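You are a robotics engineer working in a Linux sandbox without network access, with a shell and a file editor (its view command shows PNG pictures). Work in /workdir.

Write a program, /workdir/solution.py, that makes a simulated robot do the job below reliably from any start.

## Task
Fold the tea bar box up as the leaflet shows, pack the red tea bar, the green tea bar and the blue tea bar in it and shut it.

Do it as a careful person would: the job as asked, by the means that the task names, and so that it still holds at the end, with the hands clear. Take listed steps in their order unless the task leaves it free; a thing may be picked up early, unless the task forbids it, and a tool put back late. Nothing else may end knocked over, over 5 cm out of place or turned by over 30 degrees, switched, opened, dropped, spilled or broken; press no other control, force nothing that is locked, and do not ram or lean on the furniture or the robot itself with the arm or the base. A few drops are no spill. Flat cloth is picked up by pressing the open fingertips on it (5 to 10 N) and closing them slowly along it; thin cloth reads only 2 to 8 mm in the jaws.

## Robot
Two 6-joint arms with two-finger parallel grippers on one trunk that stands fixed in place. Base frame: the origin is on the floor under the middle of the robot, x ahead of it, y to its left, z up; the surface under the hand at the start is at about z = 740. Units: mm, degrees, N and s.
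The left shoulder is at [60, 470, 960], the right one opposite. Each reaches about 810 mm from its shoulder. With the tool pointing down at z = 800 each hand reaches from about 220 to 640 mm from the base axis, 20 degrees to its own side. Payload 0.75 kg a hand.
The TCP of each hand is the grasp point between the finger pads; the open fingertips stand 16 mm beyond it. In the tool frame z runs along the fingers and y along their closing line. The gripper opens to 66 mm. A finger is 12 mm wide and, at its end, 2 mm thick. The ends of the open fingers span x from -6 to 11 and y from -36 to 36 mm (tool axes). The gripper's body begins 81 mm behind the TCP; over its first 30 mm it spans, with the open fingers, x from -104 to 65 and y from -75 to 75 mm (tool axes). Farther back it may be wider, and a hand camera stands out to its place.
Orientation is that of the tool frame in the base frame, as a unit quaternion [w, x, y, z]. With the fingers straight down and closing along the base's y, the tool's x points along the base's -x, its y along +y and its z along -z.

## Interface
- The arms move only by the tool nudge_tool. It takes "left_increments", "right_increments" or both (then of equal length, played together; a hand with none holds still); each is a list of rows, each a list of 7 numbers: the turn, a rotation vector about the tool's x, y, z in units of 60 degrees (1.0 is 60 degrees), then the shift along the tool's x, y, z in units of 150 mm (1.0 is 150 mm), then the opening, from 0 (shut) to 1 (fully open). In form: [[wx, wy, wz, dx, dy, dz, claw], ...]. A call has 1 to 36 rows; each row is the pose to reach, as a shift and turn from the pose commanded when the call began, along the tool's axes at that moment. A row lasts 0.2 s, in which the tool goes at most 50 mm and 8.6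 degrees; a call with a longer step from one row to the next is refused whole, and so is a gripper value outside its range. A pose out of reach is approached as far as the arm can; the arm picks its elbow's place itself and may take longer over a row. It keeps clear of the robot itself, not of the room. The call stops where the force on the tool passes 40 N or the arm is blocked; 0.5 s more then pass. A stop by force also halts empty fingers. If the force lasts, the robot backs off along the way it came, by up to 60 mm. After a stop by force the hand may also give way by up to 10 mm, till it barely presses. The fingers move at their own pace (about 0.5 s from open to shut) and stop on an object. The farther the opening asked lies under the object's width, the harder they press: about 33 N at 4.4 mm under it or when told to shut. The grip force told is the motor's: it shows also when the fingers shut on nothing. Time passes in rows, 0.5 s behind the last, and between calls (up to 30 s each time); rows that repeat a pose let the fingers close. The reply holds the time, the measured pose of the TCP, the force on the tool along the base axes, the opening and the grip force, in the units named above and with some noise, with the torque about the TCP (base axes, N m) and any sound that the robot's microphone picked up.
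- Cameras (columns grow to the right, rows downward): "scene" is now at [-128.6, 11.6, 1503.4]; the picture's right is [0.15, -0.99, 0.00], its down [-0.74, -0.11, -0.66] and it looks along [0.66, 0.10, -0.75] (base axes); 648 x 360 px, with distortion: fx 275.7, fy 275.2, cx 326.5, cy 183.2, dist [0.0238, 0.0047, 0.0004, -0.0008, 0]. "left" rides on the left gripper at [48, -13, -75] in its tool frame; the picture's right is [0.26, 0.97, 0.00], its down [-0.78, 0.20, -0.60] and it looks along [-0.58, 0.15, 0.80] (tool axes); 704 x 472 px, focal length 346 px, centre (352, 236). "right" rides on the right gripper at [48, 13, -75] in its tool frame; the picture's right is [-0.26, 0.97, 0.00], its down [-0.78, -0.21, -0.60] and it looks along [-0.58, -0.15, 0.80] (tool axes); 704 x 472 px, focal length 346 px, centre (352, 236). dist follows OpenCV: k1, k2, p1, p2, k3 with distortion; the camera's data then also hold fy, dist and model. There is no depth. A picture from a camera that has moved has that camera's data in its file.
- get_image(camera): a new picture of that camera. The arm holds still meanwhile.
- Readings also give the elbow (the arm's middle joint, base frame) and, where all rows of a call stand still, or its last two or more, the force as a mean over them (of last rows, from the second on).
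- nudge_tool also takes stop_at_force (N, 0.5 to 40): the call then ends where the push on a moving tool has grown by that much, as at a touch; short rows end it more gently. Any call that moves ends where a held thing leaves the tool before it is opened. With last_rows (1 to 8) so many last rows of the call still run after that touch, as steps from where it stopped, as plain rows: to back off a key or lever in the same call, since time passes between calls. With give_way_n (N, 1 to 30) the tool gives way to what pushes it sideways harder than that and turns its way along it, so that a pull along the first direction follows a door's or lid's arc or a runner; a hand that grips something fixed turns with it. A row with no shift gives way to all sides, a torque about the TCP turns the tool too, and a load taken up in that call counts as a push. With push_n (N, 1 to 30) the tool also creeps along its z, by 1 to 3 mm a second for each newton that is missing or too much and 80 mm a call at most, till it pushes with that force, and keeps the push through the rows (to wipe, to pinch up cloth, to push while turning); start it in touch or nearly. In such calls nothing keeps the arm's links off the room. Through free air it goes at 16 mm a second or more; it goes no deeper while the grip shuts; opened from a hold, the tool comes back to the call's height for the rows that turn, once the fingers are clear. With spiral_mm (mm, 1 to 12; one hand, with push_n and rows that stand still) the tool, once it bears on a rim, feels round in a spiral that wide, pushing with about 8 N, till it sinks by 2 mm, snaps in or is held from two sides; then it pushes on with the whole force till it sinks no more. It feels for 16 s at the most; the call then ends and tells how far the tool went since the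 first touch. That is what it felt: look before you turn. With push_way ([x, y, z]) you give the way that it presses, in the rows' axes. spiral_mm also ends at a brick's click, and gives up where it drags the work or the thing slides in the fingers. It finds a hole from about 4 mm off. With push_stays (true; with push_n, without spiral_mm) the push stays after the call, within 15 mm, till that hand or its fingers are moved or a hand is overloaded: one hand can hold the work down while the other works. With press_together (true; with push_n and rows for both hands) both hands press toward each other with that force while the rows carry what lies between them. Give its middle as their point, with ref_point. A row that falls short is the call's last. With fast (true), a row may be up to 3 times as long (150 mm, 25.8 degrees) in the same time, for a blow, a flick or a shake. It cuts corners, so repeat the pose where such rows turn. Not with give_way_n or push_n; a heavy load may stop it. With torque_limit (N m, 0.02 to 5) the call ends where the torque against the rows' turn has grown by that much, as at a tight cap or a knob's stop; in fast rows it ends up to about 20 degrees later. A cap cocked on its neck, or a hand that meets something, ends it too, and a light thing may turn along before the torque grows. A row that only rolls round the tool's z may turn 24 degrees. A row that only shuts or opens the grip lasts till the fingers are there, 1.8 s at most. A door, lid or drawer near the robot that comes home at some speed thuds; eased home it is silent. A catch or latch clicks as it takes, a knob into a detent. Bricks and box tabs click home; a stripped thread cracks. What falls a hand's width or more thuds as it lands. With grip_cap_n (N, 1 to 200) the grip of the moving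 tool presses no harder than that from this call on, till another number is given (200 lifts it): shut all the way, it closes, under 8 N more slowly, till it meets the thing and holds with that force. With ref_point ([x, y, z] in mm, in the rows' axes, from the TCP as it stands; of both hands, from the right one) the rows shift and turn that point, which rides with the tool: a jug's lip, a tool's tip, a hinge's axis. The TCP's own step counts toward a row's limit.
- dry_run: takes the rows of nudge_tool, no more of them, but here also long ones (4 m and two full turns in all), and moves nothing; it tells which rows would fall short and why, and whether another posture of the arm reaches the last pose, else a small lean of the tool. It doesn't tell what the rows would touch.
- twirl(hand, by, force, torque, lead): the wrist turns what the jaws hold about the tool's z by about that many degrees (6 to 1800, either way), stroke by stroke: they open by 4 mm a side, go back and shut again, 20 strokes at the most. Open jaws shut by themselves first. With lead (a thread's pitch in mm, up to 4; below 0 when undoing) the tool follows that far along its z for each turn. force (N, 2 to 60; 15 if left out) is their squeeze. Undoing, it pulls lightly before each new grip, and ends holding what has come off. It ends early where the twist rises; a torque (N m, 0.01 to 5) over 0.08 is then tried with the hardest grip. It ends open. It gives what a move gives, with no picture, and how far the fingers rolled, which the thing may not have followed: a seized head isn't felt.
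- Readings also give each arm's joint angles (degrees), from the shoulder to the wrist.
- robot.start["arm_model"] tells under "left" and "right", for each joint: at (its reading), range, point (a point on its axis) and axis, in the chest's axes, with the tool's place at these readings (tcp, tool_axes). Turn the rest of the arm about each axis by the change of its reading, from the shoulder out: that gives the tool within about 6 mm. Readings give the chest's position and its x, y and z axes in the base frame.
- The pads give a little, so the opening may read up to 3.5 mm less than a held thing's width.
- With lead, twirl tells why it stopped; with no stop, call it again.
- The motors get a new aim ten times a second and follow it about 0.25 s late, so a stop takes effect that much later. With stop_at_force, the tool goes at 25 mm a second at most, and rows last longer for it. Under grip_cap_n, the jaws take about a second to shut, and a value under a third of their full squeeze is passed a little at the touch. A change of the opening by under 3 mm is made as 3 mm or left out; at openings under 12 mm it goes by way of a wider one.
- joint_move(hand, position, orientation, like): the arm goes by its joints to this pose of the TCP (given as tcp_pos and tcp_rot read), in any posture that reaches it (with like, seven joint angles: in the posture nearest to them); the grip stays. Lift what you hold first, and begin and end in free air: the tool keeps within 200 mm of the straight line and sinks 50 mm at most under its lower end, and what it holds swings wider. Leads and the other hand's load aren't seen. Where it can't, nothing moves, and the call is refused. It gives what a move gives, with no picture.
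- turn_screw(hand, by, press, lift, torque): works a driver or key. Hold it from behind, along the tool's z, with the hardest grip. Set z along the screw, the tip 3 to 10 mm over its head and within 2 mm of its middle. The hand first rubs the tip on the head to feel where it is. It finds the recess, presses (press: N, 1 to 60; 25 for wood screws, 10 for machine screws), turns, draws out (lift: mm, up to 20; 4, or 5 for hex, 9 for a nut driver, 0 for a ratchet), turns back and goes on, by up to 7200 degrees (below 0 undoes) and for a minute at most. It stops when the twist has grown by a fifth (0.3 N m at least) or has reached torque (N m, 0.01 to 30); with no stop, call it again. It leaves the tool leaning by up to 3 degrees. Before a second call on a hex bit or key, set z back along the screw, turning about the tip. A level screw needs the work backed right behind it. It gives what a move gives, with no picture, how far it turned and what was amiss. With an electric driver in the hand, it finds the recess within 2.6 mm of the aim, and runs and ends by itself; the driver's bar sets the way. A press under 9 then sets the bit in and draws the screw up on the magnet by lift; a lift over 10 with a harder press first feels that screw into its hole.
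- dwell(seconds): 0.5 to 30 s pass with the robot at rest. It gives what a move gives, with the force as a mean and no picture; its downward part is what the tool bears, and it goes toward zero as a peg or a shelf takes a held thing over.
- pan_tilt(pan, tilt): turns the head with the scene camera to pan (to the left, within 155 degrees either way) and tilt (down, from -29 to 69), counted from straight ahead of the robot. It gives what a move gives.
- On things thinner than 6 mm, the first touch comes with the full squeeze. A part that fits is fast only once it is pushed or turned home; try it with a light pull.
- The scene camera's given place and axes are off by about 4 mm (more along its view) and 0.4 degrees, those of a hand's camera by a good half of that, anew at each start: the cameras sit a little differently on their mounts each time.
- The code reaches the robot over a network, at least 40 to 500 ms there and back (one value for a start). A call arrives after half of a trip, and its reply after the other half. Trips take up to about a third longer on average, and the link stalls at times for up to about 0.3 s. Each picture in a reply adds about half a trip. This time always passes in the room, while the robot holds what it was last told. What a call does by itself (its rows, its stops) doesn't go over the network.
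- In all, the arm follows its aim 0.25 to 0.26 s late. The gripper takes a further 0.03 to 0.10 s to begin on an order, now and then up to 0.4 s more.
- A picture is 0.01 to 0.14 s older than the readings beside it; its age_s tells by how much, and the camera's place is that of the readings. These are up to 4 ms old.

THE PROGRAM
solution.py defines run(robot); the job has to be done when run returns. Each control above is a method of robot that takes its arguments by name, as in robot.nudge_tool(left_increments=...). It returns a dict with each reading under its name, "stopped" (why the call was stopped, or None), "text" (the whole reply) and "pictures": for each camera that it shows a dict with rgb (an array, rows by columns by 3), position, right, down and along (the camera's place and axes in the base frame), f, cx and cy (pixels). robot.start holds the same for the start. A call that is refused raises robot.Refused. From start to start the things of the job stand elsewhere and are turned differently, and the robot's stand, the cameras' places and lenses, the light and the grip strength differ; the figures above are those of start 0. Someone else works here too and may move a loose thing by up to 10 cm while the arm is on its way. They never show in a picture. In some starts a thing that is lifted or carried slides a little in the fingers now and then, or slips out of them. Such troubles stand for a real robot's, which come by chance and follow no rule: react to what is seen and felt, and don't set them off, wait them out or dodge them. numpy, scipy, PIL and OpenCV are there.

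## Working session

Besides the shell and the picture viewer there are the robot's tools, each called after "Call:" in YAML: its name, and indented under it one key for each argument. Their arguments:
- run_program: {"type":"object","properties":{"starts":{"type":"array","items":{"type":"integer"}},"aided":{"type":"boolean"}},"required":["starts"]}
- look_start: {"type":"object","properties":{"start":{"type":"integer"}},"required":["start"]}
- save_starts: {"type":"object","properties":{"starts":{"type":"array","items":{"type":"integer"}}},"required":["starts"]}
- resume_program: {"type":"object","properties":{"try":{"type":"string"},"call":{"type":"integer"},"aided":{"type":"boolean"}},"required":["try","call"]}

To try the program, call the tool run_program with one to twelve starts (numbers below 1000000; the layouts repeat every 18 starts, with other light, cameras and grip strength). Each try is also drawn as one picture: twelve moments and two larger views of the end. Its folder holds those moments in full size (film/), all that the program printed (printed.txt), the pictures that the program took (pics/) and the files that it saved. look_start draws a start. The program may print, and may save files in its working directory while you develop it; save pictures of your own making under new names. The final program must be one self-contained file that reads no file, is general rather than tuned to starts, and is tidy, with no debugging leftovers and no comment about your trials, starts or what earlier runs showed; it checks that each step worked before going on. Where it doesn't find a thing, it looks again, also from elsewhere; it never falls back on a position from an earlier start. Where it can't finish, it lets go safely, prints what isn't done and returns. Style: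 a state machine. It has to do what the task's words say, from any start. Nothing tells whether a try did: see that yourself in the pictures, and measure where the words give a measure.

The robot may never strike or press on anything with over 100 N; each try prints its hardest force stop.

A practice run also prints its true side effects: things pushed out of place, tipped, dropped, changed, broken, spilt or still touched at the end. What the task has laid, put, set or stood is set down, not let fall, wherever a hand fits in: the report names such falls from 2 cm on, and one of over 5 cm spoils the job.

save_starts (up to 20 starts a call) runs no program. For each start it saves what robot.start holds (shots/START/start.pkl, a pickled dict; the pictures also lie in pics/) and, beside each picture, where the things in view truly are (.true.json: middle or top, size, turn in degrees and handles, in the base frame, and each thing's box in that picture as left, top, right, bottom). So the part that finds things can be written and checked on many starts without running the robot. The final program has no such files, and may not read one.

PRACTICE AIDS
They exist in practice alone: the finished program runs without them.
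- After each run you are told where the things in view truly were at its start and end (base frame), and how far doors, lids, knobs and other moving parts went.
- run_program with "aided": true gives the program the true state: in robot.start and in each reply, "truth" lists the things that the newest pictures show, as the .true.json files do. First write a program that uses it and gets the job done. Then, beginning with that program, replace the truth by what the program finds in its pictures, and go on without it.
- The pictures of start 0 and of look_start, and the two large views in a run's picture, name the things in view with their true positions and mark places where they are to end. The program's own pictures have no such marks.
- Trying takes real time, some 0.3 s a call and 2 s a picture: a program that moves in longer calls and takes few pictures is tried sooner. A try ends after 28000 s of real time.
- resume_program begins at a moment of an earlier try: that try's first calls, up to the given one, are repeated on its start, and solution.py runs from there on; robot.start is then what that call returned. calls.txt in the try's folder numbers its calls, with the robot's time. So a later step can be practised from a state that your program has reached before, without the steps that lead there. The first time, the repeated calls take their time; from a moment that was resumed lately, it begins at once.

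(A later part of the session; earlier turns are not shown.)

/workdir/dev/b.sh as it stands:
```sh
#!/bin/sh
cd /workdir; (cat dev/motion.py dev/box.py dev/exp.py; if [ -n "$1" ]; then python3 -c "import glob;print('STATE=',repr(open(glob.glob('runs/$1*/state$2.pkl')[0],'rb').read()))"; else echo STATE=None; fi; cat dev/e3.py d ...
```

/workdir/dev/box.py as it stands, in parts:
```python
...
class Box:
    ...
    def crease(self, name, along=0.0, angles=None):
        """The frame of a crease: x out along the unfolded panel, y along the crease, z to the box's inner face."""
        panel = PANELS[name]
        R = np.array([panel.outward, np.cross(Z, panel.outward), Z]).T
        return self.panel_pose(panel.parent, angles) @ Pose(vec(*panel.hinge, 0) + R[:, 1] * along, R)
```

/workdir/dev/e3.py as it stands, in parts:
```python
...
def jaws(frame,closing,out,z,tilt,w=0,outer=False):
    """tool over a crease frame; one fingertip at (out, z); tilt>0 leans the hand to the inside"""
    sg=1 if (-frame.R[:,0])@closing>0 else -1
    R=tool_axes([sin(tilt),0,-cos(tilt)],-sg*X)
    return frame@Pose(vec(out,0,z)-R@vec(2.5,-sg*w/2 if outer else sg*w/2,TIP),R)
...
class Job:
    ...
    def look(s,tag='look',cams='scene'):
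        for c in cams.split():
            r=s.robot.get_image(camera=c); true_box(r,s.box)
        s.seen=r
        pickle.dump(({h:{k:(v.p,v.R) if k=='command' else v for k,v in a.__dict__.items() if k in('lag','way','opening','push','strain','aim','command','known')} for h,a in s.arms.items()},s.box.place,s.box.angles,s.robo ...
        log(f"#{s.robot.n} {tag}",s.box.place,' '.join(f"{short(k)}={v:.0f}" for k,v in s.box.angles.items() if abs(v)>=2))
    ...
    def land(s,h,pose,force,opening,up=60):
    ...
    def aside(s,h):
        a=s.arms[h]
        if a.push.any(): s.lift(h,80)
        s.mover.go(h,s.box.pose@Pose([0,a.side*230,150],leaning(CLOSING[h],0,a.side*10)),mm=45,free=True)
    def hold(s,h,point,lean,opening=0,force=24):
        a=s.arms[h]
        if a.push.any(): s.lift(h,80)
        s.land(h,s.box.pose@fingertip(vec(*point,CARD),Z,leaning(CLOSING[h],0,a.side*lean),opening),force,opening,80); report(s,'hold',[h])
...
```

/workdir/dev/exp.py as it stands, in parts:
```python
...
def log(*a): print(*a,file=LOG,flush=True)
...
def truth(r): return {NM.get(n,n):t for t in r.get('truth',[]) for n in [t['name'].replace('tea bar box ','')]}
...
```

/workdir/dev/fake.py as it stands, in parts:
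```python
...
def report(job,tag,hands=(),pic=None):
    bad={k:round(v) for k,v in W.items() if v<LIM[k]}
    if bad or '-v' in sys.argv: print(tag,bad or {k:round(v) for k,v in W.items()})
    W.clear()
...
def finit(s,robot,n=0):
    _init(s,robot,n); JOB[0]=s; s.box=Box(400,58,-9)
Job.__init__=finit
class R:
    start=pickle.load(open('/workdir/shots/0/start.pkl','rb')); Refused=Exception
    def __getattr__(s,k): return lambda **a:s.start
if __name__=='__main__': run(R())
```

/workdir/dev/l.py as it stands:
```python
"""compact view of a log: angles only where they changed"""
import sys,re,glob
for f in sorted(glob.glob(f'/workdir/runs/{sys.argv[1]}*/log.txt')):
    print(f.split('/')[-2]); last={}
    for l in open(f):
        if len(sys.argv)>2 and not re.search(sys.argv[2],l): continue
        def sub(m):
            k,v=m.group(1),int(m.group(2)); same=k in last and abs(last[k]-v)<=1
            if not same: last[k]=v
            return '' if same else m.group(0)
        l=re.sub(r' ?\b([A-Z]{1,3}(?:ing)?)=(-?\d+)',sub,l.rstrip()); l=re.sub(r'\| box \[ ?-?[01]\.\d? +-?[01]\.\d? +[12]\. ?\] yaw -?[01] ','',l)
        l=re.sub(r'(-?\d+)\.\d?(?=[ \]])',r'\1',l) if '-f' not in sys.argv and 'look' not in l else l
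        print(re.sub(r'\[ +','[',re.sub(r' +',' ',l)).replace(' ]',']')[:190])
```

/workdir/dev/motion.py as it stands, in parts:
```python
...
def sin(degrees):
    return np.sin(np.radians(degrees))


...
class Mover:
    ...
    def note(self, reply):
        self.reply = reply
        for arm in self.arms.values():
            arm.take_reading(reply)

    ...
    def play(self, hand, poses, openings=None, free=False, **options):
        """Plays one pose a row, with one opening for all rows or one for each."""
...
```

```bash
cd /workdir; cat dev/e1.py | cut -c1-220 | head -90; for r in 002 003 005 006 007 008 009 010; do echo "== $r"; sed -n '/^def run/,$p' runs/${r}_start0/solution.py | cut -c1-200 | head -24; done
```

```text
PARK={'left':Pose([280,380,1000],tool_axes(-Z,-X)),'right':Pose([300,-300,980],tool_axes(-Z,X))}
def fingertip(frame,point,along,closing,across=0.0,corner=2.5):
    R=tool_axes(along,closing); return frame@Pose(np.array(point,float)-R@vec(corner,across,TIP),R)
def leaning(a): return vec(0,sin(a),-cos(a))
class Job:
    def __init__(s,robot,n=0):
        s.robot=Counted(robot); s.mover=Mover(s.robot); s.arms=s.mover.arms
        for h,o in zip(HANDS,OFF[n]): s.arms[h].offset=np.array(o)
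        s.box=true_box(robot.start)
    def look(s,tag='look',cams='scene'):
        for c in cams.split():
            r=s.robot.get_image(camera=c); true_box(r,s.box)
        log(f"#{s.robot.n} {tag}",s.box.place,' '.join(f"{short(k)}={v:.0f}" for k,v in s.box.angles.items() if abs(v)>=2))
    def land(s,h,pose,force,opening,clear=60):
        m,a=s.mover,s.arms[h]
        m.go(h,pose.shifted(Z*clear),opening=opening,free=True,grip_cap_n=200)
        m.go(h,pose.shifted(Z*5),mm=20,free=True); m.settle(h)
        m.go(h,pose.shifted(-Z*1),mm=3)
        a.push=-Z*force*.8; m.go(h,pose,mm=3)
        for k in range(3):
            d=force-a.force[2]
            if abs(d)<3: break
            a.push=a.push-Z*d*.8; m.go(h,pose)
    def unload(s,h):
        a=s.arms[h]; a.push=np.zeros(3); s.mover.go(h,a.target.shifted(Z*1.5))
    def lift(s,h,up=70):
        s.unload(h); s.mover.go(h,s.arms[h].target.shifted(Z*up))
    def drag(s,goal):
        m=s.mover
        f={'left':lambda b:fingertip(b.pose,[20,183,CARD],-Z,-X),'right':lambda b:fingertip(b.pose,[0,-95,CARD],leaning(32),X,corner=-3.5)}
        for h in HANDS: m.jump(h,f[h](s.box).shifted(Z*80)); s.land(h,f[h](s.box),8,0)
        report(s,'landed',HANDS)
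        a=s.box.place; n=int(np.hypot(*(goal-a)[:2])/12)+4
        m.send({h:s.arms[h].steps([f[h](Box(*(a+(goal-a)*t))) for t in np.arange(1,n+1)/n],[0]*n) for h in HANDS}); report(s,'dragged',HANDS)
        for h in HANDS: s.lift(h)
        s.look()
    def jaws(s,frame,d,z,tilt,w,outer=False):
        sg=1 if (-frame.R[:,0])@s.closing>0 else -1
        return fingertip(frame,[-d,0,z],[sin(tilt),0,-cos(tilt)],-sg*X,-sg*w/2 if outer else sg*(w/2+np.clip(tilt/3,0,2)))
    def pinch(s,frame,edge,roll,shrink,d=15,P=25,cap=14):
        m,a=s.mover,s.arms['left']
        d=min(d,60-edge); w=d+edge+6; t0=-np.degrees(2.8/w)
        s.land('left',s.jaws(frame,d,CARD,t0,w),P,w); report(s,f'pinch landed d {d:.0f}',['left'])
        m.play('left',[s.jaws(frame,d,CARD,t0,w-6)]*2,w-6-shrink-10,grip_cap_n=cap); report(s,'squeezed',['left'])
        ts=np.r_[t0+1,t0+2.5,np.arange(3,roll+.1,3)]
        m.play('left',[s.jaws(frame,d-shrink*.5*t/roll,CARD,t,w-6-shrink*t/roll) for t in ts]); report(s,'rolled',['left'])
        s.unload('left')
        m.play('left',[s.jaws(frame,d,CARD+5,ts[-1],w-6-shrink).shifted(frame.R[:,0]*k) for k in(0,2,4,6)],66,grip_cap_n=200)
        m.go('left',a.target.shifted(Z*50+frame.R[:,0]*8)); s.look()
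    def arc(s,name,frame,final,tilt=-8):
        m,a=s.mover,s.arms['left']; th0=s.box.angles[name]
        edge=lambda t:vec(45*cos(t)+1.5*sin(t),1.5+45*sin(t)-1.5*cos(t))
        low=min(edge(th0)[1]-2.5,12)
        def tip(t,pre):
            p=edge(t)-low*vec(cos(max(t,86+tilt)),sin(max(t,86+tilt)))
            k=np.interp(t,[90,180],[0,90])
            p=p-pre*vec(cos(k),sin(k))
            return s.jaws(frame,-p[0],p[1],tilt,66,True)
        start=tip(th0,-6)
        m.go('left',start.shifted(Z*60),opening=66,free=True); m.go('left',start.shifted(Z*6),mm=20,free=True); m.go('left',start,mm=4,free=True); m.settle('left')
        m.go('left',tip(th0,5),mm=4); report(s,'arc touch',['left'])
        T=[th0]+[t for t in (90,120,140,160) if th0<t<final-5]+[final]
        for t1,t2 in zip(T,T[1:]):
            m.play('left',[tip(t,5) for t in np.linspace(t1,t2,int((t2-t1)/7)+2)[1:]]); report(s,f'arc {t2}',['left'])
        for t1,t2 in ((final,final-30),(final-30,final-60),(final-60,60)):
            m.play('left',[tip(t,-2) for t in np.linspace(t1,t2,4)]); report(s,f'arc back',['left'])
        m.go('left',a.target.shifted(Z*60)); s.look(); s.robot.dwell(seconds=10); s.look()
def run(robot):
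    s=Job(robot); m=s.mover
    s.look(); s.drag(vec(372,190,-6)); s.closing=X
    s.land('right',fingertip(s.box.pose,[0,-52,CARD],leaning(36),X,corner=-3.5),20,0); report(s,'hold',['right'])
    m.jump('left',s.jaws(s.box.crease('near side',-35),15,90,0,66))
    for side,al,F in(('near side',-35,(140,175)),('far side',35,(175,))):
        for k in range(3):
            th=s.box.angles[side]
            if th>8: break
            s.pinch(s.box.crease(side,al),45,33,6)
        else: return
        for f in F: s.arc(side,s.box.crease(side,al),f)
    s.lift('right'); s.look()
== 002
def run(robot):
    b=Bot(robot)
    print([m for m in dir(robot) if not m.startswith('_')])
    print(json.dumps(robot.start.get('truth'))[:1500])
    r=b.move('left',[420,90,960],rot('y',-30)@DOWN); b.show('left')
    print(r['text']); print(r.keys()); print(r['pictures'].keys())
    r=robot.get_image(camera='left'); print(r['text'], r.keys())
    b.move('left',[600,90,900],rot('y',-35)@DOWN); b.show('left')
    robot.get_image(camera='left')
    b.move('left',[640,150,900],rot('y',-35)@DOWN); b.show('left')
    robot.get_image(camera='left')
    b.move('left',[640,40,900],rot('y',-35)@DOWN); b.show('left')
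    robot.get_image(camera='left')
    b.move('left',[640,90,860],rot('y',-35)@DOWN); b.show('left')
    robot.get_image(camera='left')
    for p in ([400,200,900],[400,60,900],[400,-50,900]):
        b.move('left',p,rot('y',30)@DOWN,g=0); b.show('left')
        robot.get_image(camera='left')
    robot.get_image(camera='scene')
== 003
def run(robot):
    b=Bot(robot)
    b.move('left',[300,300,1000],DOWN); b.show('left')
    Rz=rot('z',30)
    for p in ([640,-10,930],[690,-40,930],[690,-40,880]):
        b.move('right',p,Rz@rot('y',-45)@DOWN,hold=2); b.show('right')
        robot.get_image(camera='right')
    b.move('right',[400,-200,950],DOWN)
    b.move('left',[680,170,930],rot('z',-20)@rot('y',-45)@DOWN,hold=2); b.show('left')
    robot.get_image(camera='left')
    b.move('left',[400,200,950],DOWN)
    for p in ([380,260,900],[380,140,900],[380,50,900]):
        b.move('left',p,rot('y',10)@DOWN,hold=2); b.show('left')
        robot.get_image(camera='left')
    b.move('left',[300,300,1000],DOWN)
    for p in ([380,-50,900],[380,50,900]):
        b.move('right',p,rot('y',10)@DOWN,hold=2); b.show('right')
        robot.get_image(camera='right')
    # look at the left gripper with the right camera
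    b.move('right',[350,-150,950],rot('z',90)@rot('y',-50)@DOWN,hold=2); b.show('right')
    b.move('left',[350,50,900],DOWN,hold=2); b.show('left')
    robot.get_image(camera='right')
    b.move('left',[350,50,900],DOWN,g=0,hold=2); b.show('left')
    robot.get_image(camera='right')
== 005
def run(robot):
    rng=np.random.default_rng(1); log=[]
    b=Bot(robot)
    def go(h,k,poses,tag,**kw):
        rows=[list(np.degrees(Rot.from_matrix(b.R[h].T@R).as_rotvec())/60)+list(b.R[h].T@(p-b.p[h])/150)+[0] for p,R in poses]
        r=robot.nudge_tool(**{h+'_increments':rows},**kw); b.p[h],b.R[h]=poses[-1]; r.pop('truth',0)
        log.append(dict(h=h,tag=tag,p=b.p[h],R=b.R[h],r=r,n=len(rows))); return r
    for h,sg in (('left',1),('right',-1)):
        k=Kin(robot.start,h)
        p0=np.array([430,sg*200,880.]); R0=rot('z',-sg*30)@rot('y',-20)@DOWN
        robot.joint_move(hand=h,position=list(p0),orientation=R2q(R0)); b.p[h],b.R[h]=p0,R0
        q0,_=k.ik(p0,R0,k.at); q=q0
        for i in range(40):
            amp=[6,3,1,.4][i%4]
            qn=(q0 if i%4==0 else q)+rng.uniform(-amp,amp,6)
            n=int(rng.choice([3,6,12])); hold=int(rng.choice([0,0,2]))
            go(h,k,[k.fk(q+(qn-q)*t) for t in list(np.arange(1,n+1)/n)+[1]*hold],('free',hold)); q=qn
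            if i%5==0:
                r=robot.dwell(seconds=1.5); r.pop('truth',0); log.append(dict(h=h,tag=('dwell',0),p=b.p[h],R=b.R[h],r=r,n=0))
        p0=np.array([[430,380,800.],[300,-330,800]][sg<0]); R0=DOWN
        robot.joint_move(hand=h,position=list(p0),orientation=R2q(R0)); b.p[h],b.R[h]=p0,R0
        for z in list(range(790,719,-5))+list(range(725,800,5)):
            p=p0.copy(); p[2]=z
            r=go(h,k,[(p,R0)]*3,('press',z))
== 006
def run(robot):
    m,box=setup(robot)
    L,Rr=m.arms['left'],m.arms['right']
    Rh=tool_axes([.25,.5,-.8],vec(-1,.5,0))
    RL=tool_axes([sin(20),-.15,-cos(20)],X)
    m.jump('right',at(box,[10,-45,90],Rh)); m.jump('left',at(box,[-140,10,90],RL))
    m.play({'right':m.line('right',at(box,[10,-45,15],Rh),mm=15),'left':m.line('left',at(box,[-140,10,15],RL),mm=15)},{'left':0,'right':0},free=True)
    report(m,box,'above',pic='scene')
    for z in (8,4,1,-2,-5):
        m.go('right',at(box,[10,-45,z],Rh),mm=2); report(m,box,f'hold {z}',['right'])
    f=vec(0,2,16)
    def P(a,r,t=0): return [-86.5-r*cos(a)+t*sin(a),10,1.5+r*sin(a)+t*cos(a)]
    for z in (8,4,2,1,0):
        m.go('left',at(box,[-137,10,z],RL,f),mm=2); report(m,box,f'down {z}',['left'])
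        if L.force[2]>3.5: break
    for x in (-133,-131,-129,-127):
        m.go('left',at(box,[x,10,z],RL,f),mm=1); report(m,box,f'in {x}',['left'])
    for a in (5,10,20,30,45,60):
        m.go('left',at(box,P(a,41),RL,f),mm=2); report(m,box,f'arc {a}',['left'],pic='scene' if a in(20,60) else None)
    m.go('left',at(box,P(60,60),RL,f),mm=4); report(m,box,f'off',['left'],pic='scene left')
    m.note(robot.dwell(seconds=5)); report(m,box,f'wait',['left'],pic='scene')
== 007
def run(robot):
    m,box=setup(robot)
    L,Rr=m.arms['left'],m.arms['right']
    for yaw in (0,-90,90,-45):
        R=turn(Z*yaw)@DOWN
        for z in (756,790,830,870):
            if z==756: m.jump('left',Pose([350,230,900],R))
            m.go('left',Pose([350,230,max(z,790)],R))
            log(yaw,z,dry(m,{'left':Pose([120,230,z],R)}))
        m.go('left',Pose([350,230,900],R))
    Rh=tool_axes([.25,.5,-.8],vec(-1,.5,0))
    RL=tool_axes([sin(3),-.15,-cos(3)],X)
    m.jump('right',at(box,[10,-45,90],Rh)); m.jump('left',at(box,[-140,10,90],RL))
    m.play({'right':m.line('right',at(box,[10,-45,15],Rh),mm=15),'left':m.line('left',at(box,[-140,10,15],RL),mm=15)},{'left':0,'right':0},free=True)
    report(m,box,'above',pic='scene')
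    for z in (8,4,1,-2,-5):
        m.go('right',at(box,[10,-45,z],Rh),mm=2); report(m,box,f'hold {z}',['right'])
    f=vec(0,2,16)
    def P(a,r,t=0): return [-86.5-r*cos(a)+t*sin(a),10,1.5+r*sin(a)+t*cos(a)]
    for z in (8,4,2,1,0,-1):
        m.go('left',at(box,[-137,10,z],RL,f),mm=2); report(m,box,f'down {z}',['left'])
        if L.force[2]>3.5: break
    for x in (-133,-131,-129,-127):
        m.go('left',at(box,[x,10,z],RL,f),mm=1); report(m,box,f'in {x}',['left'])
== 008
def run(robot):
    m,box=setup(robot)
    L,Rr=m.arms['left'],m.arms['right']
    Rh=tool_axes([.25,.5,-.8],vec(-1,.5,0))
    RL=tool_axes([sin(3),-.15,-cos(3)],X)
    m.jump('right',at(box,[10,-45,90],Rh)); m.jump('left',at(box,[-140,10,90],RL))
    m.play({'right':m.line('right',at(box,[10,-45,15],Rh),mm=15),'left':m.line('left',at(box,[-140,10,15],RL),mm=15)},{'left':0,'right':0},free=True)
    report(m,box,'above',pic='scene')
    for z in (8,4,1,-2,-5):
        m.go('right',at(box,[10,-45,z],Rh),mm=2); report(m,box,f'hold {z}',['right'])
    f=vec(0,2,16)
    def P(a,r,t=0): return [-86.5-r*cos(a)+t*sin(a),10,1.5+r*sin(a)+t*cos(a)]
    for z in (8,4,2,1,0,-1):
        m.go('left',at(box,[-137,10,z],RL,f),mm=2); report(m,box,f'down {z}',['left'])
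        if L.force[2]>3.5: break
    for x in (-133,-131,-129,-127):
        m.go('left',at(box,[x,10,z],RL,f),mm=1); report(m,box,f'in {x}',['left'])
    for a in (5,10,20,30,45,60):
        m.go('left',at(box,P(a,41),RL,f),mm=2); report(m,box,f'arc {a}',['left'],pic='scene' if a in(20,60) else None)
    m.go('left',at(box,P(60,60),RL,f),mm=4); report(m,box,f'off',['left'],pic='scene left')
    m.note(robot.dwell(seconds=5)); report(m,box,f'wait',['left'],pic='scene')
== 009
def run(robot):
    m,box=setup(robot)
    W=Pose([0,0,740])
    for h,P,R in (('right',[480,-120,0],tool_axes([.1,.1,-1],Y)),('right',[330,-180,0],tool_axes([.1,.4,-1],X)),('left',[560,300,0],tool_axes([.2,0,-1],Y)),('left',[580,120,0],tool_axes([.4,-.4,-1],X)
        a=m.arms[h]; P=np.array(P,float)
        m.jump(h,at(W,P+[0,0,100],R)); m.go(h,at(W,P+[0,0,12],R),opening=0,free=True); rec(m,h)
        for z in range(9,-25,-3):
            m.go(h,at(W,P+[0,0,z],R),mm=2); rec(m,h,'c')
            if a.force[2]>13: break
        P[2]=z; report(m,W,'press',[h])
        u=unit((P-a.points[0])*[1,1,0]); v=np.cross(Z,u)
        for d in (u*-4,u*-8,u*-12,u*-4,u*2,u*-4,v*4-4*u,v*8-4*u,v*0-4*u,-v*4-4*u,-v*8-4*u,-4*u,-4*u+3*Z,-4*u+6*Z,-4*u+9*Z,-4*u+12*Z):
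            m.go(h,at(W,P+d,R),mm=2); rec(m,h,'c')
        m.go(h,at(W,P+[0,0,130],R))
    m.jump('right',Pose([400,-300,950],DOWN))
    L=m.arms['left']
    def pinch(tilt,z,w,x=-80):
        R=tool_axes([-sin(tilt),-.1,-cos(tilt)],X); return at(box,[x,10,z],R,vec(0,w/2,16))
    m.jump('left',pinch(2,100,60)); m.go('left',pinch(2,12,60),opening=60,free=True); report(m,box,'above',['left'],pic='scene left')
    for z in range(8,-8,-1):
        m.go('left',pinch(2,z,60),mm=2)
        if L.force[2]>7: break
    report(m,box,f'down {z}',['left'],pic='left')
    for w in (55,50):
== 010
def run(robot):
    m,box=setup(robot)
    L=m.arms['left']
    def pinch(tilt,z,w,x=-76):
        R=tool_axes([-sin(tilt),0,-cos(tilt)],X); return at(box,[x,10,z],R,vec(0,w/2+2*(tilt>0),16))
    m.jump('left',pinch(2,100,62)); m.go('left',pinch(2,12,62),opening=62,free=True); report(m,box,'above',['left'],pic='scene')
    got=touch(m,'left',pinch(2,7,62,-74)); report(m,box,f'touch',['left'])
    z=3+got.p[2]-pinch(2,3,62).p[2]; log('z',z)
    press(m,'left',pinch(2,z,62,-74),9);report(m,box,f'press {L.push}',['left'],pic='left')
    for w in (58,54,50):
        m.go('left',pinch(2,z,62,-74),opening=w); report(m,box,f'close {w}',['left'])
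    x=-74-6
    for t in (4,7,10,15,20,25,30):
        m.go('left',pinch(t,z,50,x),mm=2,degrees=1.5); report(m,box,f'tilt {t}',['left'],pic='left' if t in (10,30) else None)
    L.push=np.zeros(3)
    m.go('left',pinch(t,z+5,50,x),opening=66); report(m,box,f'open',['left'],pic='left')
    m.note(robot.dwell(seconds=5)); report(m,box,f'wait',['left'],pic='scene')
```

```bash
cd /workdir; for r in 027 028 029 030 031 032 033; do python3 dev/l.py $r 'pinch|rolled' | cut -c1-150 | head -30; done; sed -n '/def pinch/,/def force_path/p' runs/033_start4/solution.py
```

```text
027_start0
028_start0
029_start0
72 #55 rolled: | l tip [90 -2 16] e [-7 -0 -2] F [-8 3 28] w 45.6
109 #86 rolled: | l tip [91 -2 15] e [-6 0 -3] F [-7 2 30] w 45.6
129 #101 rolled: FS=3 | l tip [91 -2 15] e [-6 -0 -3] F [-4 0 26] w 43.3
166 #131 rolled: FS=51 | l tip [93 -1 18] e [-4 0 -0] F [-5 2 29] w 55.9
187 #146 rolled: FS=22 | box [-2 1 1] yaw -0 | l tip [-91 2 15] e [6 0 -3] F [4 -3 14] w 43.3
218 #170 rolled: | l tip [-90 3 15] e [7 0 -3] F [3 -2 13] w 43.3
236 #184 rolled: NS=48 | l tip [-94 3 18] e [3 1 0] F [-1 0 22] w 54.7
487 #361 rolled: WT=4 NS=92 NFE=-4 NBE=-3 FS=93 FFE=-9 FBE=-7 | l tip [2 -123 17] e [-0 7 -3] F [-2 4 22] w 45.2
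523 #390 rolled: | l tip [2 -121 18] e [0 8 -2] F [-0 3 21] w 44.1
543 #405 rolled: | l tip [3 -122 18] e [1 6 -3] F [-2 5 23] w 42.6
562 #419 rolled: WT=6 | l tip [2 -121 17] e [0 7 -3] F [-3 6 23] w 41.4
030_start0
031_start0
031_start4
49 #33 pinch land [9 -3 2] w 56 d 21 g 20 rolled: NWing=8 | l tip [-83 197 10] e [2 0 -4] F [0 -1 10] w 31.9
63 #41 pinch land [11 -3 2] w 53 d 20 g 20 rolled: NWing=38 | l tip [-92 198 11] e [-6 0 -2] F [-7 3 19] w 35.4
96 #61 pinch land [10 4 1] w 59 d 20 g 20 rolled: NWing=98 FWing=7 | l tip [76 199 9] e [-11 1 -5] F [-11 3 25] w 31.6
110 #70 pinch land [10 2 1] w 60 d 21 g 20 rolled: FWing=43 | l tip [89 199 12] e [1 1 -2] F [6 -0 20] w 43.9
145 #91 pinch land [11 -1 1] w 56 d 21 g 20 rolled: F=30 FWing=100 | l tip [2 263 11] e [-0 10 -2] F [-1 8 20] w 35.8
159 #100 pinch land [11 -2 1] w 53 d 18 g 15 rolled: F=41 | l tip [3 263 11] e [0 8 -2] F [-0 7 22] w 35.4
032_start0
42 #27 pinch land [19 -3 2] first: FS=25 | l tip [101 46 11] e [-1 -1 -0] F [-1 -0 30] w 58.1
67 #41 pinch land [18 -2 2] first: NS=24 FS=18 | l tip [-99 32 11] e [2 -0 -0] F [-0 -0 20] w 56.6
243 #144 pinch land [19 2 0] first: WT=9 IW=12 NS=89 NFE=81 NBE=51 FS=83 FFE=80 FBE=92 | r tip [-45 -141 9] e [-0 -2 -2] F [-0 -3 22] w 49.4
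032_start4
44 #28 pinch land [19 -4 2] first: | l tip [93 45 8] e [-9 -2 -2] F [-5 3 24] w 36.6
65 #39 pinch land [19 -3 2] first: | l tip [93 46 9] e [-8 -1 -2] F [-4 2 26] w 39.1
88 #52 pinch land [18 -1 2] first: FS=13 | box [-4 0 1] yaw 0 | l tip [-96 32 9] e [5 -0 -1] F [2 -1 16] w 38.8
109 #64 pinch land [19 -2 2] first: NS=30 | l tip [-103 32 11] e [-0 0 -0] F [-2 1 18] w 45.4
281 #162 pinch land [18 3 1] first: WT=9 IW=12 NS=85 NBE=92 FS=87 FFE=79 FBE=49 | r tip [-44 -141 9] e [-0 -2 -1] F [-1 -3 23] w 49.3
033_start0
41 #27 pinch land [18 1 0] w 59 g 13 first: WT=11 IW=11 | r tip [-45 -138 10] e [-0 0 -1] F [0 -0 23] w 58.5
62 #39 pinch land [19 2 0] w 57 g 12 first: WT=8 IW=24 | r tip [-45 -141 9] e [-0 -2 -2] F [-0 -2 25] w 49.8
90 #54 pinch land [20 -2 2] w 58 g 13 first: IW=20 FS=24 | l tip [101 47 11] e [-0 -0 -0] F [0 1 35] w 57.0
112 #66 pinch land [17 -2 2] w 58 g 12 first: NS=5 FS=20 | l tip [-98 33 10] e [3 0 -1] F [0 -1 18] w 45.6
033_start4
40 #25 pinch land [19 2 1] w 56 g 14 first: WT=11 IW=11 | r tip [-45 -138 10] e [-0 0 -1] F [-2 -3 24] w 55.5
67 #38 pinch land [20 -4 2] w 60 g 14 first: | box [2 -1 1] yaw -0 | l tip [92 45 8] e [-10 -2 -3] F [-3 3 31] w 36.0
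86 #48 pinch land [20 -3 2] w 60 g 14 first: FS=2 | box [2 -1 1] yaw -1 | l tip [92 45 8] e [-9 -1 -2] F [-4 3 27] w 36.3
107 #59 pinch land [18 -2 2] w 56 g 15 first: NS=23 FS=16 | l tip [-100 32 12] e [1 -0 0] F [-1 1 22] w 55.1
    def pinch(s,h,name,along,closing,edge,roll=30,cap=15):
        m,a=s.mover,s.arms[h]; frame=s.box.crease(name,along,dict.fromkeys(s.box.angles,0))
        d=66-edge-7; t0=-np.degrees(2.8/66); w=59
        at=lambda t,w,z=CARD:jaws(frame,closing,-d,z,t,w+2*np.clip(t/3,0,2))
        rolled=lambda top,n:[at(t,w-4*(t/30)**2) for t in np.r_[t0+1.5,np.linspace(2,top,n)]]
        s.land(h,at(t0,66),29,66,70); e=frame.inverse()@(a.pose@(TIP*Z)); first=.36*edge
        m.play(h,[at(t0,w)]*4,edge-8,grip_cap_n=cap); o=f"w {a.width} g {m.reply[h+'_gripper_force']}"
        m.play(h,rolled(first,3)); report(s,f'pinch land {e} {o} first',[h])
        m.play(h,[at(t,66) for t in(first,first,first/2,2,t0,t0)]+[at(t0,w)]*4,[66]*6+[edge-8]*4); o=f"w {a.width} g {m.reply[h+'_gripper_force']}"
        m.play(h,rolled(roll,6)); report(s,f'{o} second',[h])
        s.unload(h); last=at(roll,w-4,CARD+5)
        m.play(h,[last.shifted(frame.R[:,0]*k) for k in(0,2,4,6)]+between(last,last.shifted(Z*60+frame.R[:,0]*14),30,8),66,grip_cap_n=200)
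        s.box.angles[name]=16; s.look()
    def force_path(s,h,poses,openings=None,chunk=3,within=2.5,limit=24,tag=None):
```

```bash
cd /workdir; cat > dev/r.py <<'E'
PRECISE=('near side','far side')
def trial(s,name,al,closing,tilt,press,F,h=8,rows=2):
    m,a=s.mover,s.arms['left']; frame=s.box.crease(name,al); out=frame.R[:,0]
    at=lambda o,z:jaws(frame,closing,o,z,tilt,66,True)
    z0=2*sin(-tilt); log(f'--- tilt {tilt} press {press} F {F}')
    s.land('left',at(45+4,z0),press,66,25)
    a.push=a.push-out*F; m.play('left',[at(47,z0),at(45,z0),at(45,z0)]); report(s,'pushed',['left'])
    a.push=-out*F; m.play('left',[at(45,z0)]+[at(45,z0+z) for z in np.linspace(0,h,rows+1)[1:]]); report(s,'lifted',['left'])
    for k in range(4):
        if truth(m.reply).get(name,{'now':9})['now']<1.5: break
        m.note(s.robot.dwell(seconds=.5*(k+1))); report(s,'  dwell',['left'])
    a.push=np.zeros(3); m.play('left',[at(48,z0+h),at(55,z0+h+5),at(55,25)]); s.look()
def run(robot):
    s=Job(robot,4); s.aside('left'); s.hold('right',(0,-50),32,50,28)
    for p in((-8,6,6),(-8,12,6),(-8,8,12),(-20,8,6),(-20,8,12),(-35,12,12),(-35,20,22),(-15,20,22)):
        trial(s,'far side',45,-X,*p)
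E
dev/b.sh 033_start4 16; python3 dev/fake.py 2>&1 | tail -5
```

```text
  File "<string>", line 505, in over
  File "/workdir/dev/fake.py", line 32, in fjump
    if q is None: raise Trouble(f'jump {h} {pose.p}')
                  ^^^^^^^^^^^^^^^^^^^^^^^^^^^^^^^^^^^
Trouble: jump left [511.2  88.5 790.7]
```

```bash
cd /workdir; cat > dev/r.py <<'E'
PRECISE=('near side','far side','back wall','lid','flap')
def trial(s,name,al,closing,L,tilt,press,F,h=8,rows=2):
    m,a=s.mover,s.arms['left']; frame=s.box.crease(name,al); out=frame.R[:,0]
    at=lambda o,z:jaws(frame,closing,o+L,z,tilt,66,True)
    z0=2*sin(-tilt); log(f'--- {name} tilt {tilt} press {press} F {F}')
    s.land('left',at(4,z0),press,66,25)
    a.push=a.push-out*F; m.play('left',[at(2,z0),at(0,z0),at(0,z0)]); report(s,'pushed',['left'])
    a.push=-out*F; m.play('left',[at(0,z0)]+[at(0,z0+z) for z in np.linspace(0,h,rows+1)[1:]]); report(s,'lifted',['left'])
    for k in range(3):
        if max(truth(m.reply).get(n,{'now':0})['now'] for n in PRECISE)<1: break
        m.note(s.robot.dwell(seconds=.5*(2*k+1))); report(s,'  dwell',['left'])
    a.push=np.zeros(3); m.play('left',[at(3,z0+h),at(10,z0+h+5),at(10,25)]); s.look()
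def run(robot):
    s=Job(robot,4); s.aside('left'); s.hold('right',(0,-50),32,50,28)
    for p in((-6,6,6),(-6,14,6),(-6,8,12),(-12,8,4)): trial(s,'near side',-45,-X,45,*p)
    for p in((-6,8,6),(-6,8,12)): trial(s,'far side',45,-X,45,*p)
    for p in((-8,8,6),(-30,15,15)): trial(s,'flap',0,Y,36.8,*p,h=20)
E
dev/b.sh 033_start4 16; python3 dev/fake.py 2>&1 | tail -12
```

```text
  File "/workdir/dev/fake.py", line 52, in <module>
    if __name__=='__main__': run(R())
                             ~~~^^^^^
  File "<string>", line 693, in run
  File "<string>", line 683, in trial
  File "<string>", line 512, in land
  File "<string>", line 507, in come
  File "<string>", line 505, in over
  File "/workdir/dev/fake.py", line 32, in fjump
    if q is None: raise Trouble(f'jump {h} {pose.p}')
                  ^^^^^^^^^^^^^^^^^^^^^^^^^^^^^^^^^^^
Trouble: jump left [510.5  88.6 789.6]
```

```bash
cd /workdir; sed -i 's/JOB\[0\]=s; s.box=Box(400,58,-9)/JOB[0]=s; s.box=s.box if STATE else Box(400,58,-9)/' dev/fake.py; sed -i "s/    def __getattr__(s,k): return lambda \*\*a:s.start/    def __getattr__(s,k): return lambda **a:s.start/" dev/fake.py; python3 dev/fake.py 2>&1 | tail -22
```

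```text
look {'platform': 23}
  -- [381.6  47.6  -0.4] 
pushed {'platform': 24}
look {'platform': 23}
  -- [381.6  47.6  -0.4] 
pushed {'platform': 24}
look {'platform': 23}
  -- [381.6  47.6  -0.4] 
pushed {'platform': 16, 'roll': 8}
lifted {'platform': 20, 'roll': 9}
look {'platform': 12, 'roll': 9}
  -- [381.6  47.6  -0.4] 
pushed {'platform': 14, 'roll': 9}
  -- [381.6  47.6  -0.4] 
  -- [381.6  47.6  -0.4] 
  -- [381.6  47.6  -0.4] 
  -- [381.6  47.6  -0.4] 
```

Call:
resume_program:
  try: "033_start4"
  call: 16
  aided: true

```text
start 4: the program ran to its end; ended at 164 s after 94 calls; force stops 0; side effects: gs flat box is still touched; picture: runs/043_start4/film.png
truly, at the start (base frame, mm): tea bar box middle [404.0, 11.0, 741.0], turned -6.0 degrees; tea bar middle [405.0, -271.0, 749.0], turned 91.0 degrees; tea bar box inside top [405.0, 13.0, 743.0], turned -6.0 degrees; tea bar middle [597.0, -99.0, 749.0], turned -78.0 degrees; tea bar middle [518.0, -218.0, 749.0], turned -51.0 degrees; tea bar box left back ear middle [305.0, 115.0, 741.0], turned to 0.0 degrees (shut 90.0, open 0.0); tea bar box back wall middle [414.0, 105.0, 741.0], turned to -0.0 degrees (shut 90.0, open 0.0); tea bar box left side middle [296.0, 22.0, 741.0], turned to 0.0 degrees (shut 90.0, open 0.0); tea bar box left lid wing middle [325.0, 206.0, 741.0], turned to 0.0 degrees (shut 90.0, open 0.0); tea bar box lid middle [423.0, 193.0, 741.0], turned to -0.0 degrees (shut 90.0, open 0.0); tea bar box left front ear middle [286.0, -75.0, 741.0], turned to -0.0 degrees (shut 90.0, open 0.0); tea bar box front wall middle [395.0, -83.0, 741.0], turned to -0.0 degrees (shut 90.0, open 0.0); tea bar box right back ear middle [522.0, 93.0, 741.0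], turned to 0.0 degrees (shut 90.0, open 0.0); tea bar box right side middle [513.0, 0.0, 741.0], turned to 0.0 degrees (shut 90.0, open 0.0); tea bar box right lid wing middle [522.0, 186.0, 741.0], turned to 0.0 degrees (shut 90.0, open 0.0); tea bar box lid flap middle [431.0, 277.0, 741.0], turned to 0.0 degrees (shut 90.0, open 0.0)
truly, at the end (base frame, mm): tea bar box middle [381.0, 47.0, 741.0], turned 0.0 degrees; tea bar middle [405.0, -271.0, 749.0], turned 91.0 degrees; tea bar box inside top [381.0, 48.0, 743.0], turned 0.0 degrees; tea bar middle [597.0, -99.0, 749.0], turned -78.0 degrees; tea bar middle [518.0, -218.0, 749.0], turned -51.0 degrees; tea bar box front wall middle [381.0, -48.0, 742.0], turned to 0.0 degrees (shut 90.0, open 0.0); tea bar box lid flap middle [382.0, 314.0, 742.0], turned to -0.0 degrees (shut 90.0, open 0.0); tea bar box wall top middle [380.0, -73.0, 742.0], turned to 0.0 degrees (shut 90.0, open 0.0); tea bar box inner wall middle [380.0, -99.0, 742.0], turned to 0.0 degrees (shut 90.0, open 0.0); tea bar box lid middle [382.0, 230.0, 742.0], turned to 0.1 degrees (shut 90.0, open 0.0); tea bar box left front ear middle [272.0, -50.0, 742.0], turned to 0.0 degrees (shut 90.0, open 0.0); tea bar box right front ear middle [490.0, -51.0, 742.0], turned to 0.0 degrees (shut 90.0, open 0.0); tea bar box left side middle [272.0, 47.0, 742.0], turned to 0.6 degrees (shut 90.0, open 0.0); tea bar box right side middle [490.0, 46.0, 742.0], turned to 0.3 degrees (shut 90.0, open 0.0); tea bar box left lid wing middle [283.0, 233.0, 742.0], turned to 0.1 degrees (shut 90.0, open 0.0); tea bar box right lid wing middle [481.0, 232.0, 742.0], turned to 0.0 degrees (shut 90.0, open 0.0)
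truly, parts that move: tea bar box left back ear turns from 90 (shut) to 0 (open) degrees: 0 at the start, 0 to 0 on the way, 0 at the end; tea bar box back wall turns from 90 (shut) to 0 (open) degrees: -0 at the start, -0.1 to -0 on the way, -0 at the end; tea bar box left side turns from 90 (shut) to 0 (open) degrees: 0 at the start, 0 to 9 on the way, 0.6 at the end; tea bar box left lid wing turns from 90 (shut) to 0 (open) degrees: 0 at the start, 0 to 0.1 on the way, 0.1 at the end; tea bar box lid turns from 90 (shut) to 0 (open) degrees: -0 at the start, -0 to 4.7 on the way, 0.1 at the end; tea bar box left front ear turns from 90 (shut) to 0 (open) degrees: -0 at the start, -0 to -0 on the way, 0 at the end; tea bar box front wall turns from 90 (shut) to 0 (open) degrees: -0 at the start, -0 to -0 on the way, 0 at the end; tea bar box right back ear turns from 90 (shut) to 0 (open) degrees: 0 at the start, 0 to 0 on the way, -0 at the end
rements'] [10.2, 1.2, -3.1] [0.9, 0.1, 29.9] [482.2, 99.1, 764.8] [382.4, -19.9, 756.7] 
85 dwell  [8.3, 1.0, -2.1] [0.0, 0.1, 28.8] [481.9, 99.3, 765.3] [382.3, -19.9, 756.7] 
86 dwell  [8.0, 1.2, -1.7] [0.8, 0.2, 29.2] [482.0, 99.5, 765.8] [382.2, -19.9, 756.7] 
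87 dwell  [7.3, 1.4, -3.0] [0.6, -0.8, 28.4] [481.8, 99.6, 766.8] [382.1, -19.9, 756.7] 
88 nudge_tool ['left_increments'] [0.0, -0.7, -1.6] [0.7, 1.2, 26.8] [490.2, 97.0, 783.6] [382.2, -20.0, 756.7] 
90 nudge_tool ['left_increments'] [0.2, -0.3, 0.5] [0.6, 1.5, 28.2] [380.4, 309.9, 765.9] [382.2, -20.0, 756.6] 
91 nudge_tool ['left_increments'] [-2.3, 1.2, 11.4] [0.4, 2.8, 26.3] [379.1, 310.3, 761.2] [382.2, -19.9, 756.6] 
92 nudge_tool ['left_increments'] [-2.0, 1.7, 13.2] [0.9, 1.1, 27.6] [379.1, 310.3, 761.2] [382.3, -19.9, 756.6] 
93 nudge_tool ['left_increments'] [-2.6, 3.0, 10.5] [1.3, 1.2, 27.4] [379.2, 310.3, 761.2] [382.2, -19.9, 756.6] 
94 nudge_tool ['left_increments'] [-1.6, 4.8, 3.8] [0.6, 1.1, 28.6] [378.3, 304.3, 761.3] [382.2, -20.0, 756.6] 
95 nudge_tool ['left_increments'] [-0.6, 3.3, -1.8] [-0.1, -0.4, 28.5] [379.3, 303.4, 782.1] [382.2, -20.2, 756.6] 
96 dwell  [-1.2, 4.5, -1.7] [-0.6, -1.0, 29.3] [379.3, 303.3, 782.6] [382.2, -20.2, 756.6] 
97 dwell  [-1.6, 5.4, -1.4] [0.9, 0.2, 28.9] [379.6, 303.2, 782.9] [382.3, -20.2, 756.6] 
98 dwell  [-2.0, 5.1, -1.4] [-0.1, -2.1, 31.3] [380.2, 303.4, 783.4] [382.3, -20.3, 756.6] 
99 nudge_tool ['left_increments'] [0.0, 0.1, 0.4] [0.7, -0.1, 31.5] [378.6, 314.7, 785.1] [382.3, -20.3, 756.6] 
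101 nudge_tool ['left_increments'] [-1.6, 0.2, 1.3] [0.4, 2.1, 29.8] [382.2, 316.7, 777.6] [382.3, -20.3, 756.6] 
102 nudge_tool ['left_increments'] [-6.6, 2.5, 13.0] [2.1, 2.8, 27.0] [382.6, 316.8, 773.4] [382.4, -20.3, 756.6] 
103 nudge_tool ['left_increments'] [0.2, -1.9, 12.0] [1.5, -0.3, 30.5] [382.6, 317.1, 772.9] [382.3, -20.2, 756.6] 
104 nudge_tool ['left_increments'] [-1.8, 13.7, 19.2] [1.2, 1.5, 29.0] [383.2, 315.4, 773.1] [382.4, -20.4, 756.5] 
105 nudge_tool ['left_increments'] [-0.1, 8.8, -1.3] [0.7, -1.0, 30.4] [383.1, 310.5, 795.2] [382.3, -20.5, 756.7] 
106 dwell  [-0.2, 9.2, -1.3] [0.0, 0.2, 30.1] [382.9, 310.5, 796.0] [382.2, -20.6, 756.7] 
107 dwell  [1.1, 7.8, -1.3] [0.3, -0.1, 30.1] [382.8, 310.3, 796.3] [382.2, -20.6, 756.7] 
108 dwell  [0.6, 8.8, -0.7] [1.3, 1.0, 28.7] [382.9, 310.4, 796.7] [382.2, -20.7, 756.7] 
109 nudge_tool ['left_increments'] [0.3, 0.0, 1.2] [1.9, 0.8, 28.1] [382.9, 323.2, 797.6] [382.2, -20.6, 756.7]
```

```bash
cd /workdir; grep -v clearance runs/043*/log.txt | sed -E 's/\| box \[ ?-?0\.[0-9]? +-?0\.[0-9]? +1\. ?\] yaw -?0 //; s/ +/ /g' | cut -c1-170
```

```text
32 #21 hold: | box [0.4 1.4 1. ] yaw 0 | r tip [ 2.3 -51.8 3.9] e [ 2.3 0.3 -1. ] F [ 1.9 4.7 26.1] w 50.0 
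--- near side tilt -6 press 6 F 6
46 #32 pushed: | l tip [-96.1 47.9 6.2] e [2.6 0.4 2.6] F [-6.1 3. 2. ] w 66.0 
48 #33 lifted: NS=0.9 | l tip [-89.2 49.5 13.2] e [9.5 2. 1.6] F [-0.1 0.1 -1.7] w 66.0 
#35 look [382.2 48.4 -0.1] 
--- near side tilt -6 press 14 F 6
57 #40 pushed: NS=0.9 | l tip [-102.7 46. 4.7] e [-4. -1.5 1. ] F [-7.3 2.1 15.1] w 66.0 
58 #41 lifted: NS=7.9 | l tip [-96.2 48.9 10.8] e [ 2.5 1.4 -0.9] F [-3.1 -1.2 -4.3] w 66.0 
60 #42 dwell: NS=0.4 | l tip [-90.7 50.3 14.1] e [8. 2.8 2.5] F [-0. 0.1 -1.2] w 66.0 
#44 look [382.4 48.4 -0.4] 
--- near side tilt -6 press 8 F 12
70 #50 pushed: NS=0.5 | box [ 0.6 -0.4 1. ] yaw -1 | l tip [-95.8 49.4 5.2] e [2.9 1.9 1.6] F [-9.8 3.6 4. ] w 66.0 
71 #51 lifted: NS=7.1 | box [ 0.6 -0.4 2. ] yaw -1 | l tip [-95.5 49.2 10.2] e [ 3.1 1.7 -1.4] F [-6.8 -0.9 -3.3] w 66.0 
72 #52 dwell: NS=7.6 | box [ 0.6 -0.4 2. ] yaw -1 | l tip [-95.3 49.1 10.7] e [ 3.4 1.6 -1. ] F [-6.9 -0. -2.8] w 66.0 
75 #53 dwell: NS=8.3 | box [ 0.6 -0.4 2. ] yaw -1 | l tip [-95. 49.1 11.4] e [ 3.7 1.6 -0.2] F [-7.8 0.6 -3.1] w 66.0 
78 #54 dwell: NS=9.0 | box [ 0.6 -0.4 2. ] yaw -1 | l tip [-94.7 49.1 11.9] e [3.9 1.6 0.2] F [-7.1 1.1 -3. ] w 66.0 
#56 look [383.2 47.6 -1. ] 
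--- near side tilt -12 press 8 F 4
86 #60 pushed: | l tip [-103.4 46.5 8.5] e [-4.2 -1. 1.2] F [-6.1 2.4 14.6] w 66.0 
87 #61 lifted: NS=0.7 | l tip [-95.6 48.7 15.9] e [3.6 1.2 0.6] F [ 0.7 0.4 -2.1] w 66.0 
#63 look [383.2 47.6 -1. ] 
--- far side tilt -6 press 8 F 6
98 #69 pushed: NS=0.7 | l tip [103.5 46.2 3.9] e [ 4.8 -1.3 0.3] F [ 7.5 -3.3 9.9] w 66.0 
100 #70 lifted: NS=0.7 FS=6.6 | box [-0.2 0.4 2. ] yaw -0 | l tip [99.1 46.9 9.5] e [ 0.4 -0.6 -2.1] F [ 7.3 -1. -2.6] w 66.0 
101 #71 dwell: NS=0.7 FS=7.1 | box [-0.2 0.4 2. ] yaw -0 | l tip [99. 46.9 10. ] e [ 0.3 -0.6 -1.7] F [ 8. -3.4 -3.5] w 66.0 
103 #72 dwell: NS=0.7 FS=7.3 | box [-0.2 0.4 2. ] yaw -0 | l tip [98.9 47. 10.4] e [ 0.2 -0.5 -1.2] F [ 7.7 -2. -2.5] w 66.0 
106 #73 dwell: NS=0.7 FS=0.4 | box [-1.2 0.4 1. ] yaw -0 | l tip [89. 38.2 11.3] e [-9.7 -9.3 -0.4] F [ 3.7 -3.5 -0.8] w 66.0 
#75 look [382.4 47.4 -0.5] 
--- far side tilt -6 press 8 F 12
118 #83 pushed: NS=0.7 FS=0.4 | box [-0.4 -0.4 1. ] yaw -1 | l tip [101.1 47.3 4.2] e [ 2.4 -0.2 0.6] F [ 8.6 0.1 11.5] w 66.0 
120 #84 lifted: NS=0.7 FS=4.5 | box [-1.4 0.6 1. ] yaw 0 | l tip [97.9 48.2 8. ] e [-0.8 0.7 -3.7] F [10.2 1.3 -3.1] w 66.0 
121 #85 dwell: NS=0.7 FS=5.1 | box [-1.4 0.6 2. ] yaw 0 | l tip [97.6 48.4 8.5] e [-1.1 0.9 -3.2] F [ 8.3 1.1 -2.1] w 66.0 
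123 #86 dwell: NS=0.7 FS=6.0 | box [-1.4 0.6 2. ] yaw 0 | l tip [97.6 48.6 9. ] e [-1.1 1.1 -2.6] F [ 8. 1.3 -1.7] w 66.0 
126 #87 dwell: NS=0.7 FS=6.9 | box [-1.4 0.6 2. ] yaw 0 | l tip [97.4 48.7 10. ] e [-1.2 1.2 -1.7] F [ 7.3 1.5 -3. ] w 66.0 
#89 look [380.6 47.6 0.2] 
--- flap tilt -8 press 8 F 6
137 #94 pushed: NS=0.7 FS=0.3 | l tip [ 0.8 251.7 5.1] e [-1.7 -1.6 0.2] F [-1.6 4.8 3.8] w 66.0 
139 #95 lifted: L=3.3 NS=0.7 FS=0.3 | l tip [ 1.9 250.8 25.9] e [-0.6 -2.6 1.1] F [-0.6 3.3 -1.8] w 66.0 
140 #96 dwell: L=3.4 NS=0.7 FS=0.3 | l tip [ 1.9 250.6 26.4] e [-0.6 -2.7 1.6] F [-1.2 4.5 -1.7] w 66.0 
142 #97 dwell: L=3.5 NS=0.7 FS=0.3 | l tip [ 2.2 250.6 26.7] e [-0.3 -2.8 1.9] F [-1.6 5.4 -1.4] w 66.0 
146 #98 dwell: L=3.7 NS=0.7 FS=0.3 | l tip [ 2.8 250.7 27.3] e [ 0.3 -2.6 2.4] F [-2. 5.1 -1.4] w 66.0 
#100 look [380.7 47.1 0. ] 
--- flap tilt -30 press 15 F 15
154 #104 pushed: NS=0.6 FS=0.3 | l tip [ 3.5 259.5 17.6] e [1. 2.1 0.1] F [-1.8 13.7 19.2] w 66.0 
156 #105 lifted: L=4.4 NS=0.6 FS=0.3 | l tip [ 3.7 254.4 39.9] e [ 1.2 -3. 2.4] F [-0.1 8.8 -1.3] w 66.0 
157 #106 dwell: L=4.5 NS=0.6 FS=0.3 | l tip [ 3.5 254.3 40.6] e [ 1. -3.1 3.1] F [-0.2 9.2 -1.3] w 66.0 
159 #107 dwell: L=4.6 NS=0.6 FS=0.3 | l tip [ 3.4 254.2 41. ] e [ 0.9 -3.3 3.5] F [ 1.1 7.8 -1.3] w 66.0 
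162 #108 dwell: L=4.7 NS=0.6 FS=0.3 | l tip [ 3.6 254.3 41.3] e [ 1.1 -3.1 3.8] F [ 0.6 8.8 -0.7] w 66.0 
#110 look [381.3 46.6 -0.2] 
```

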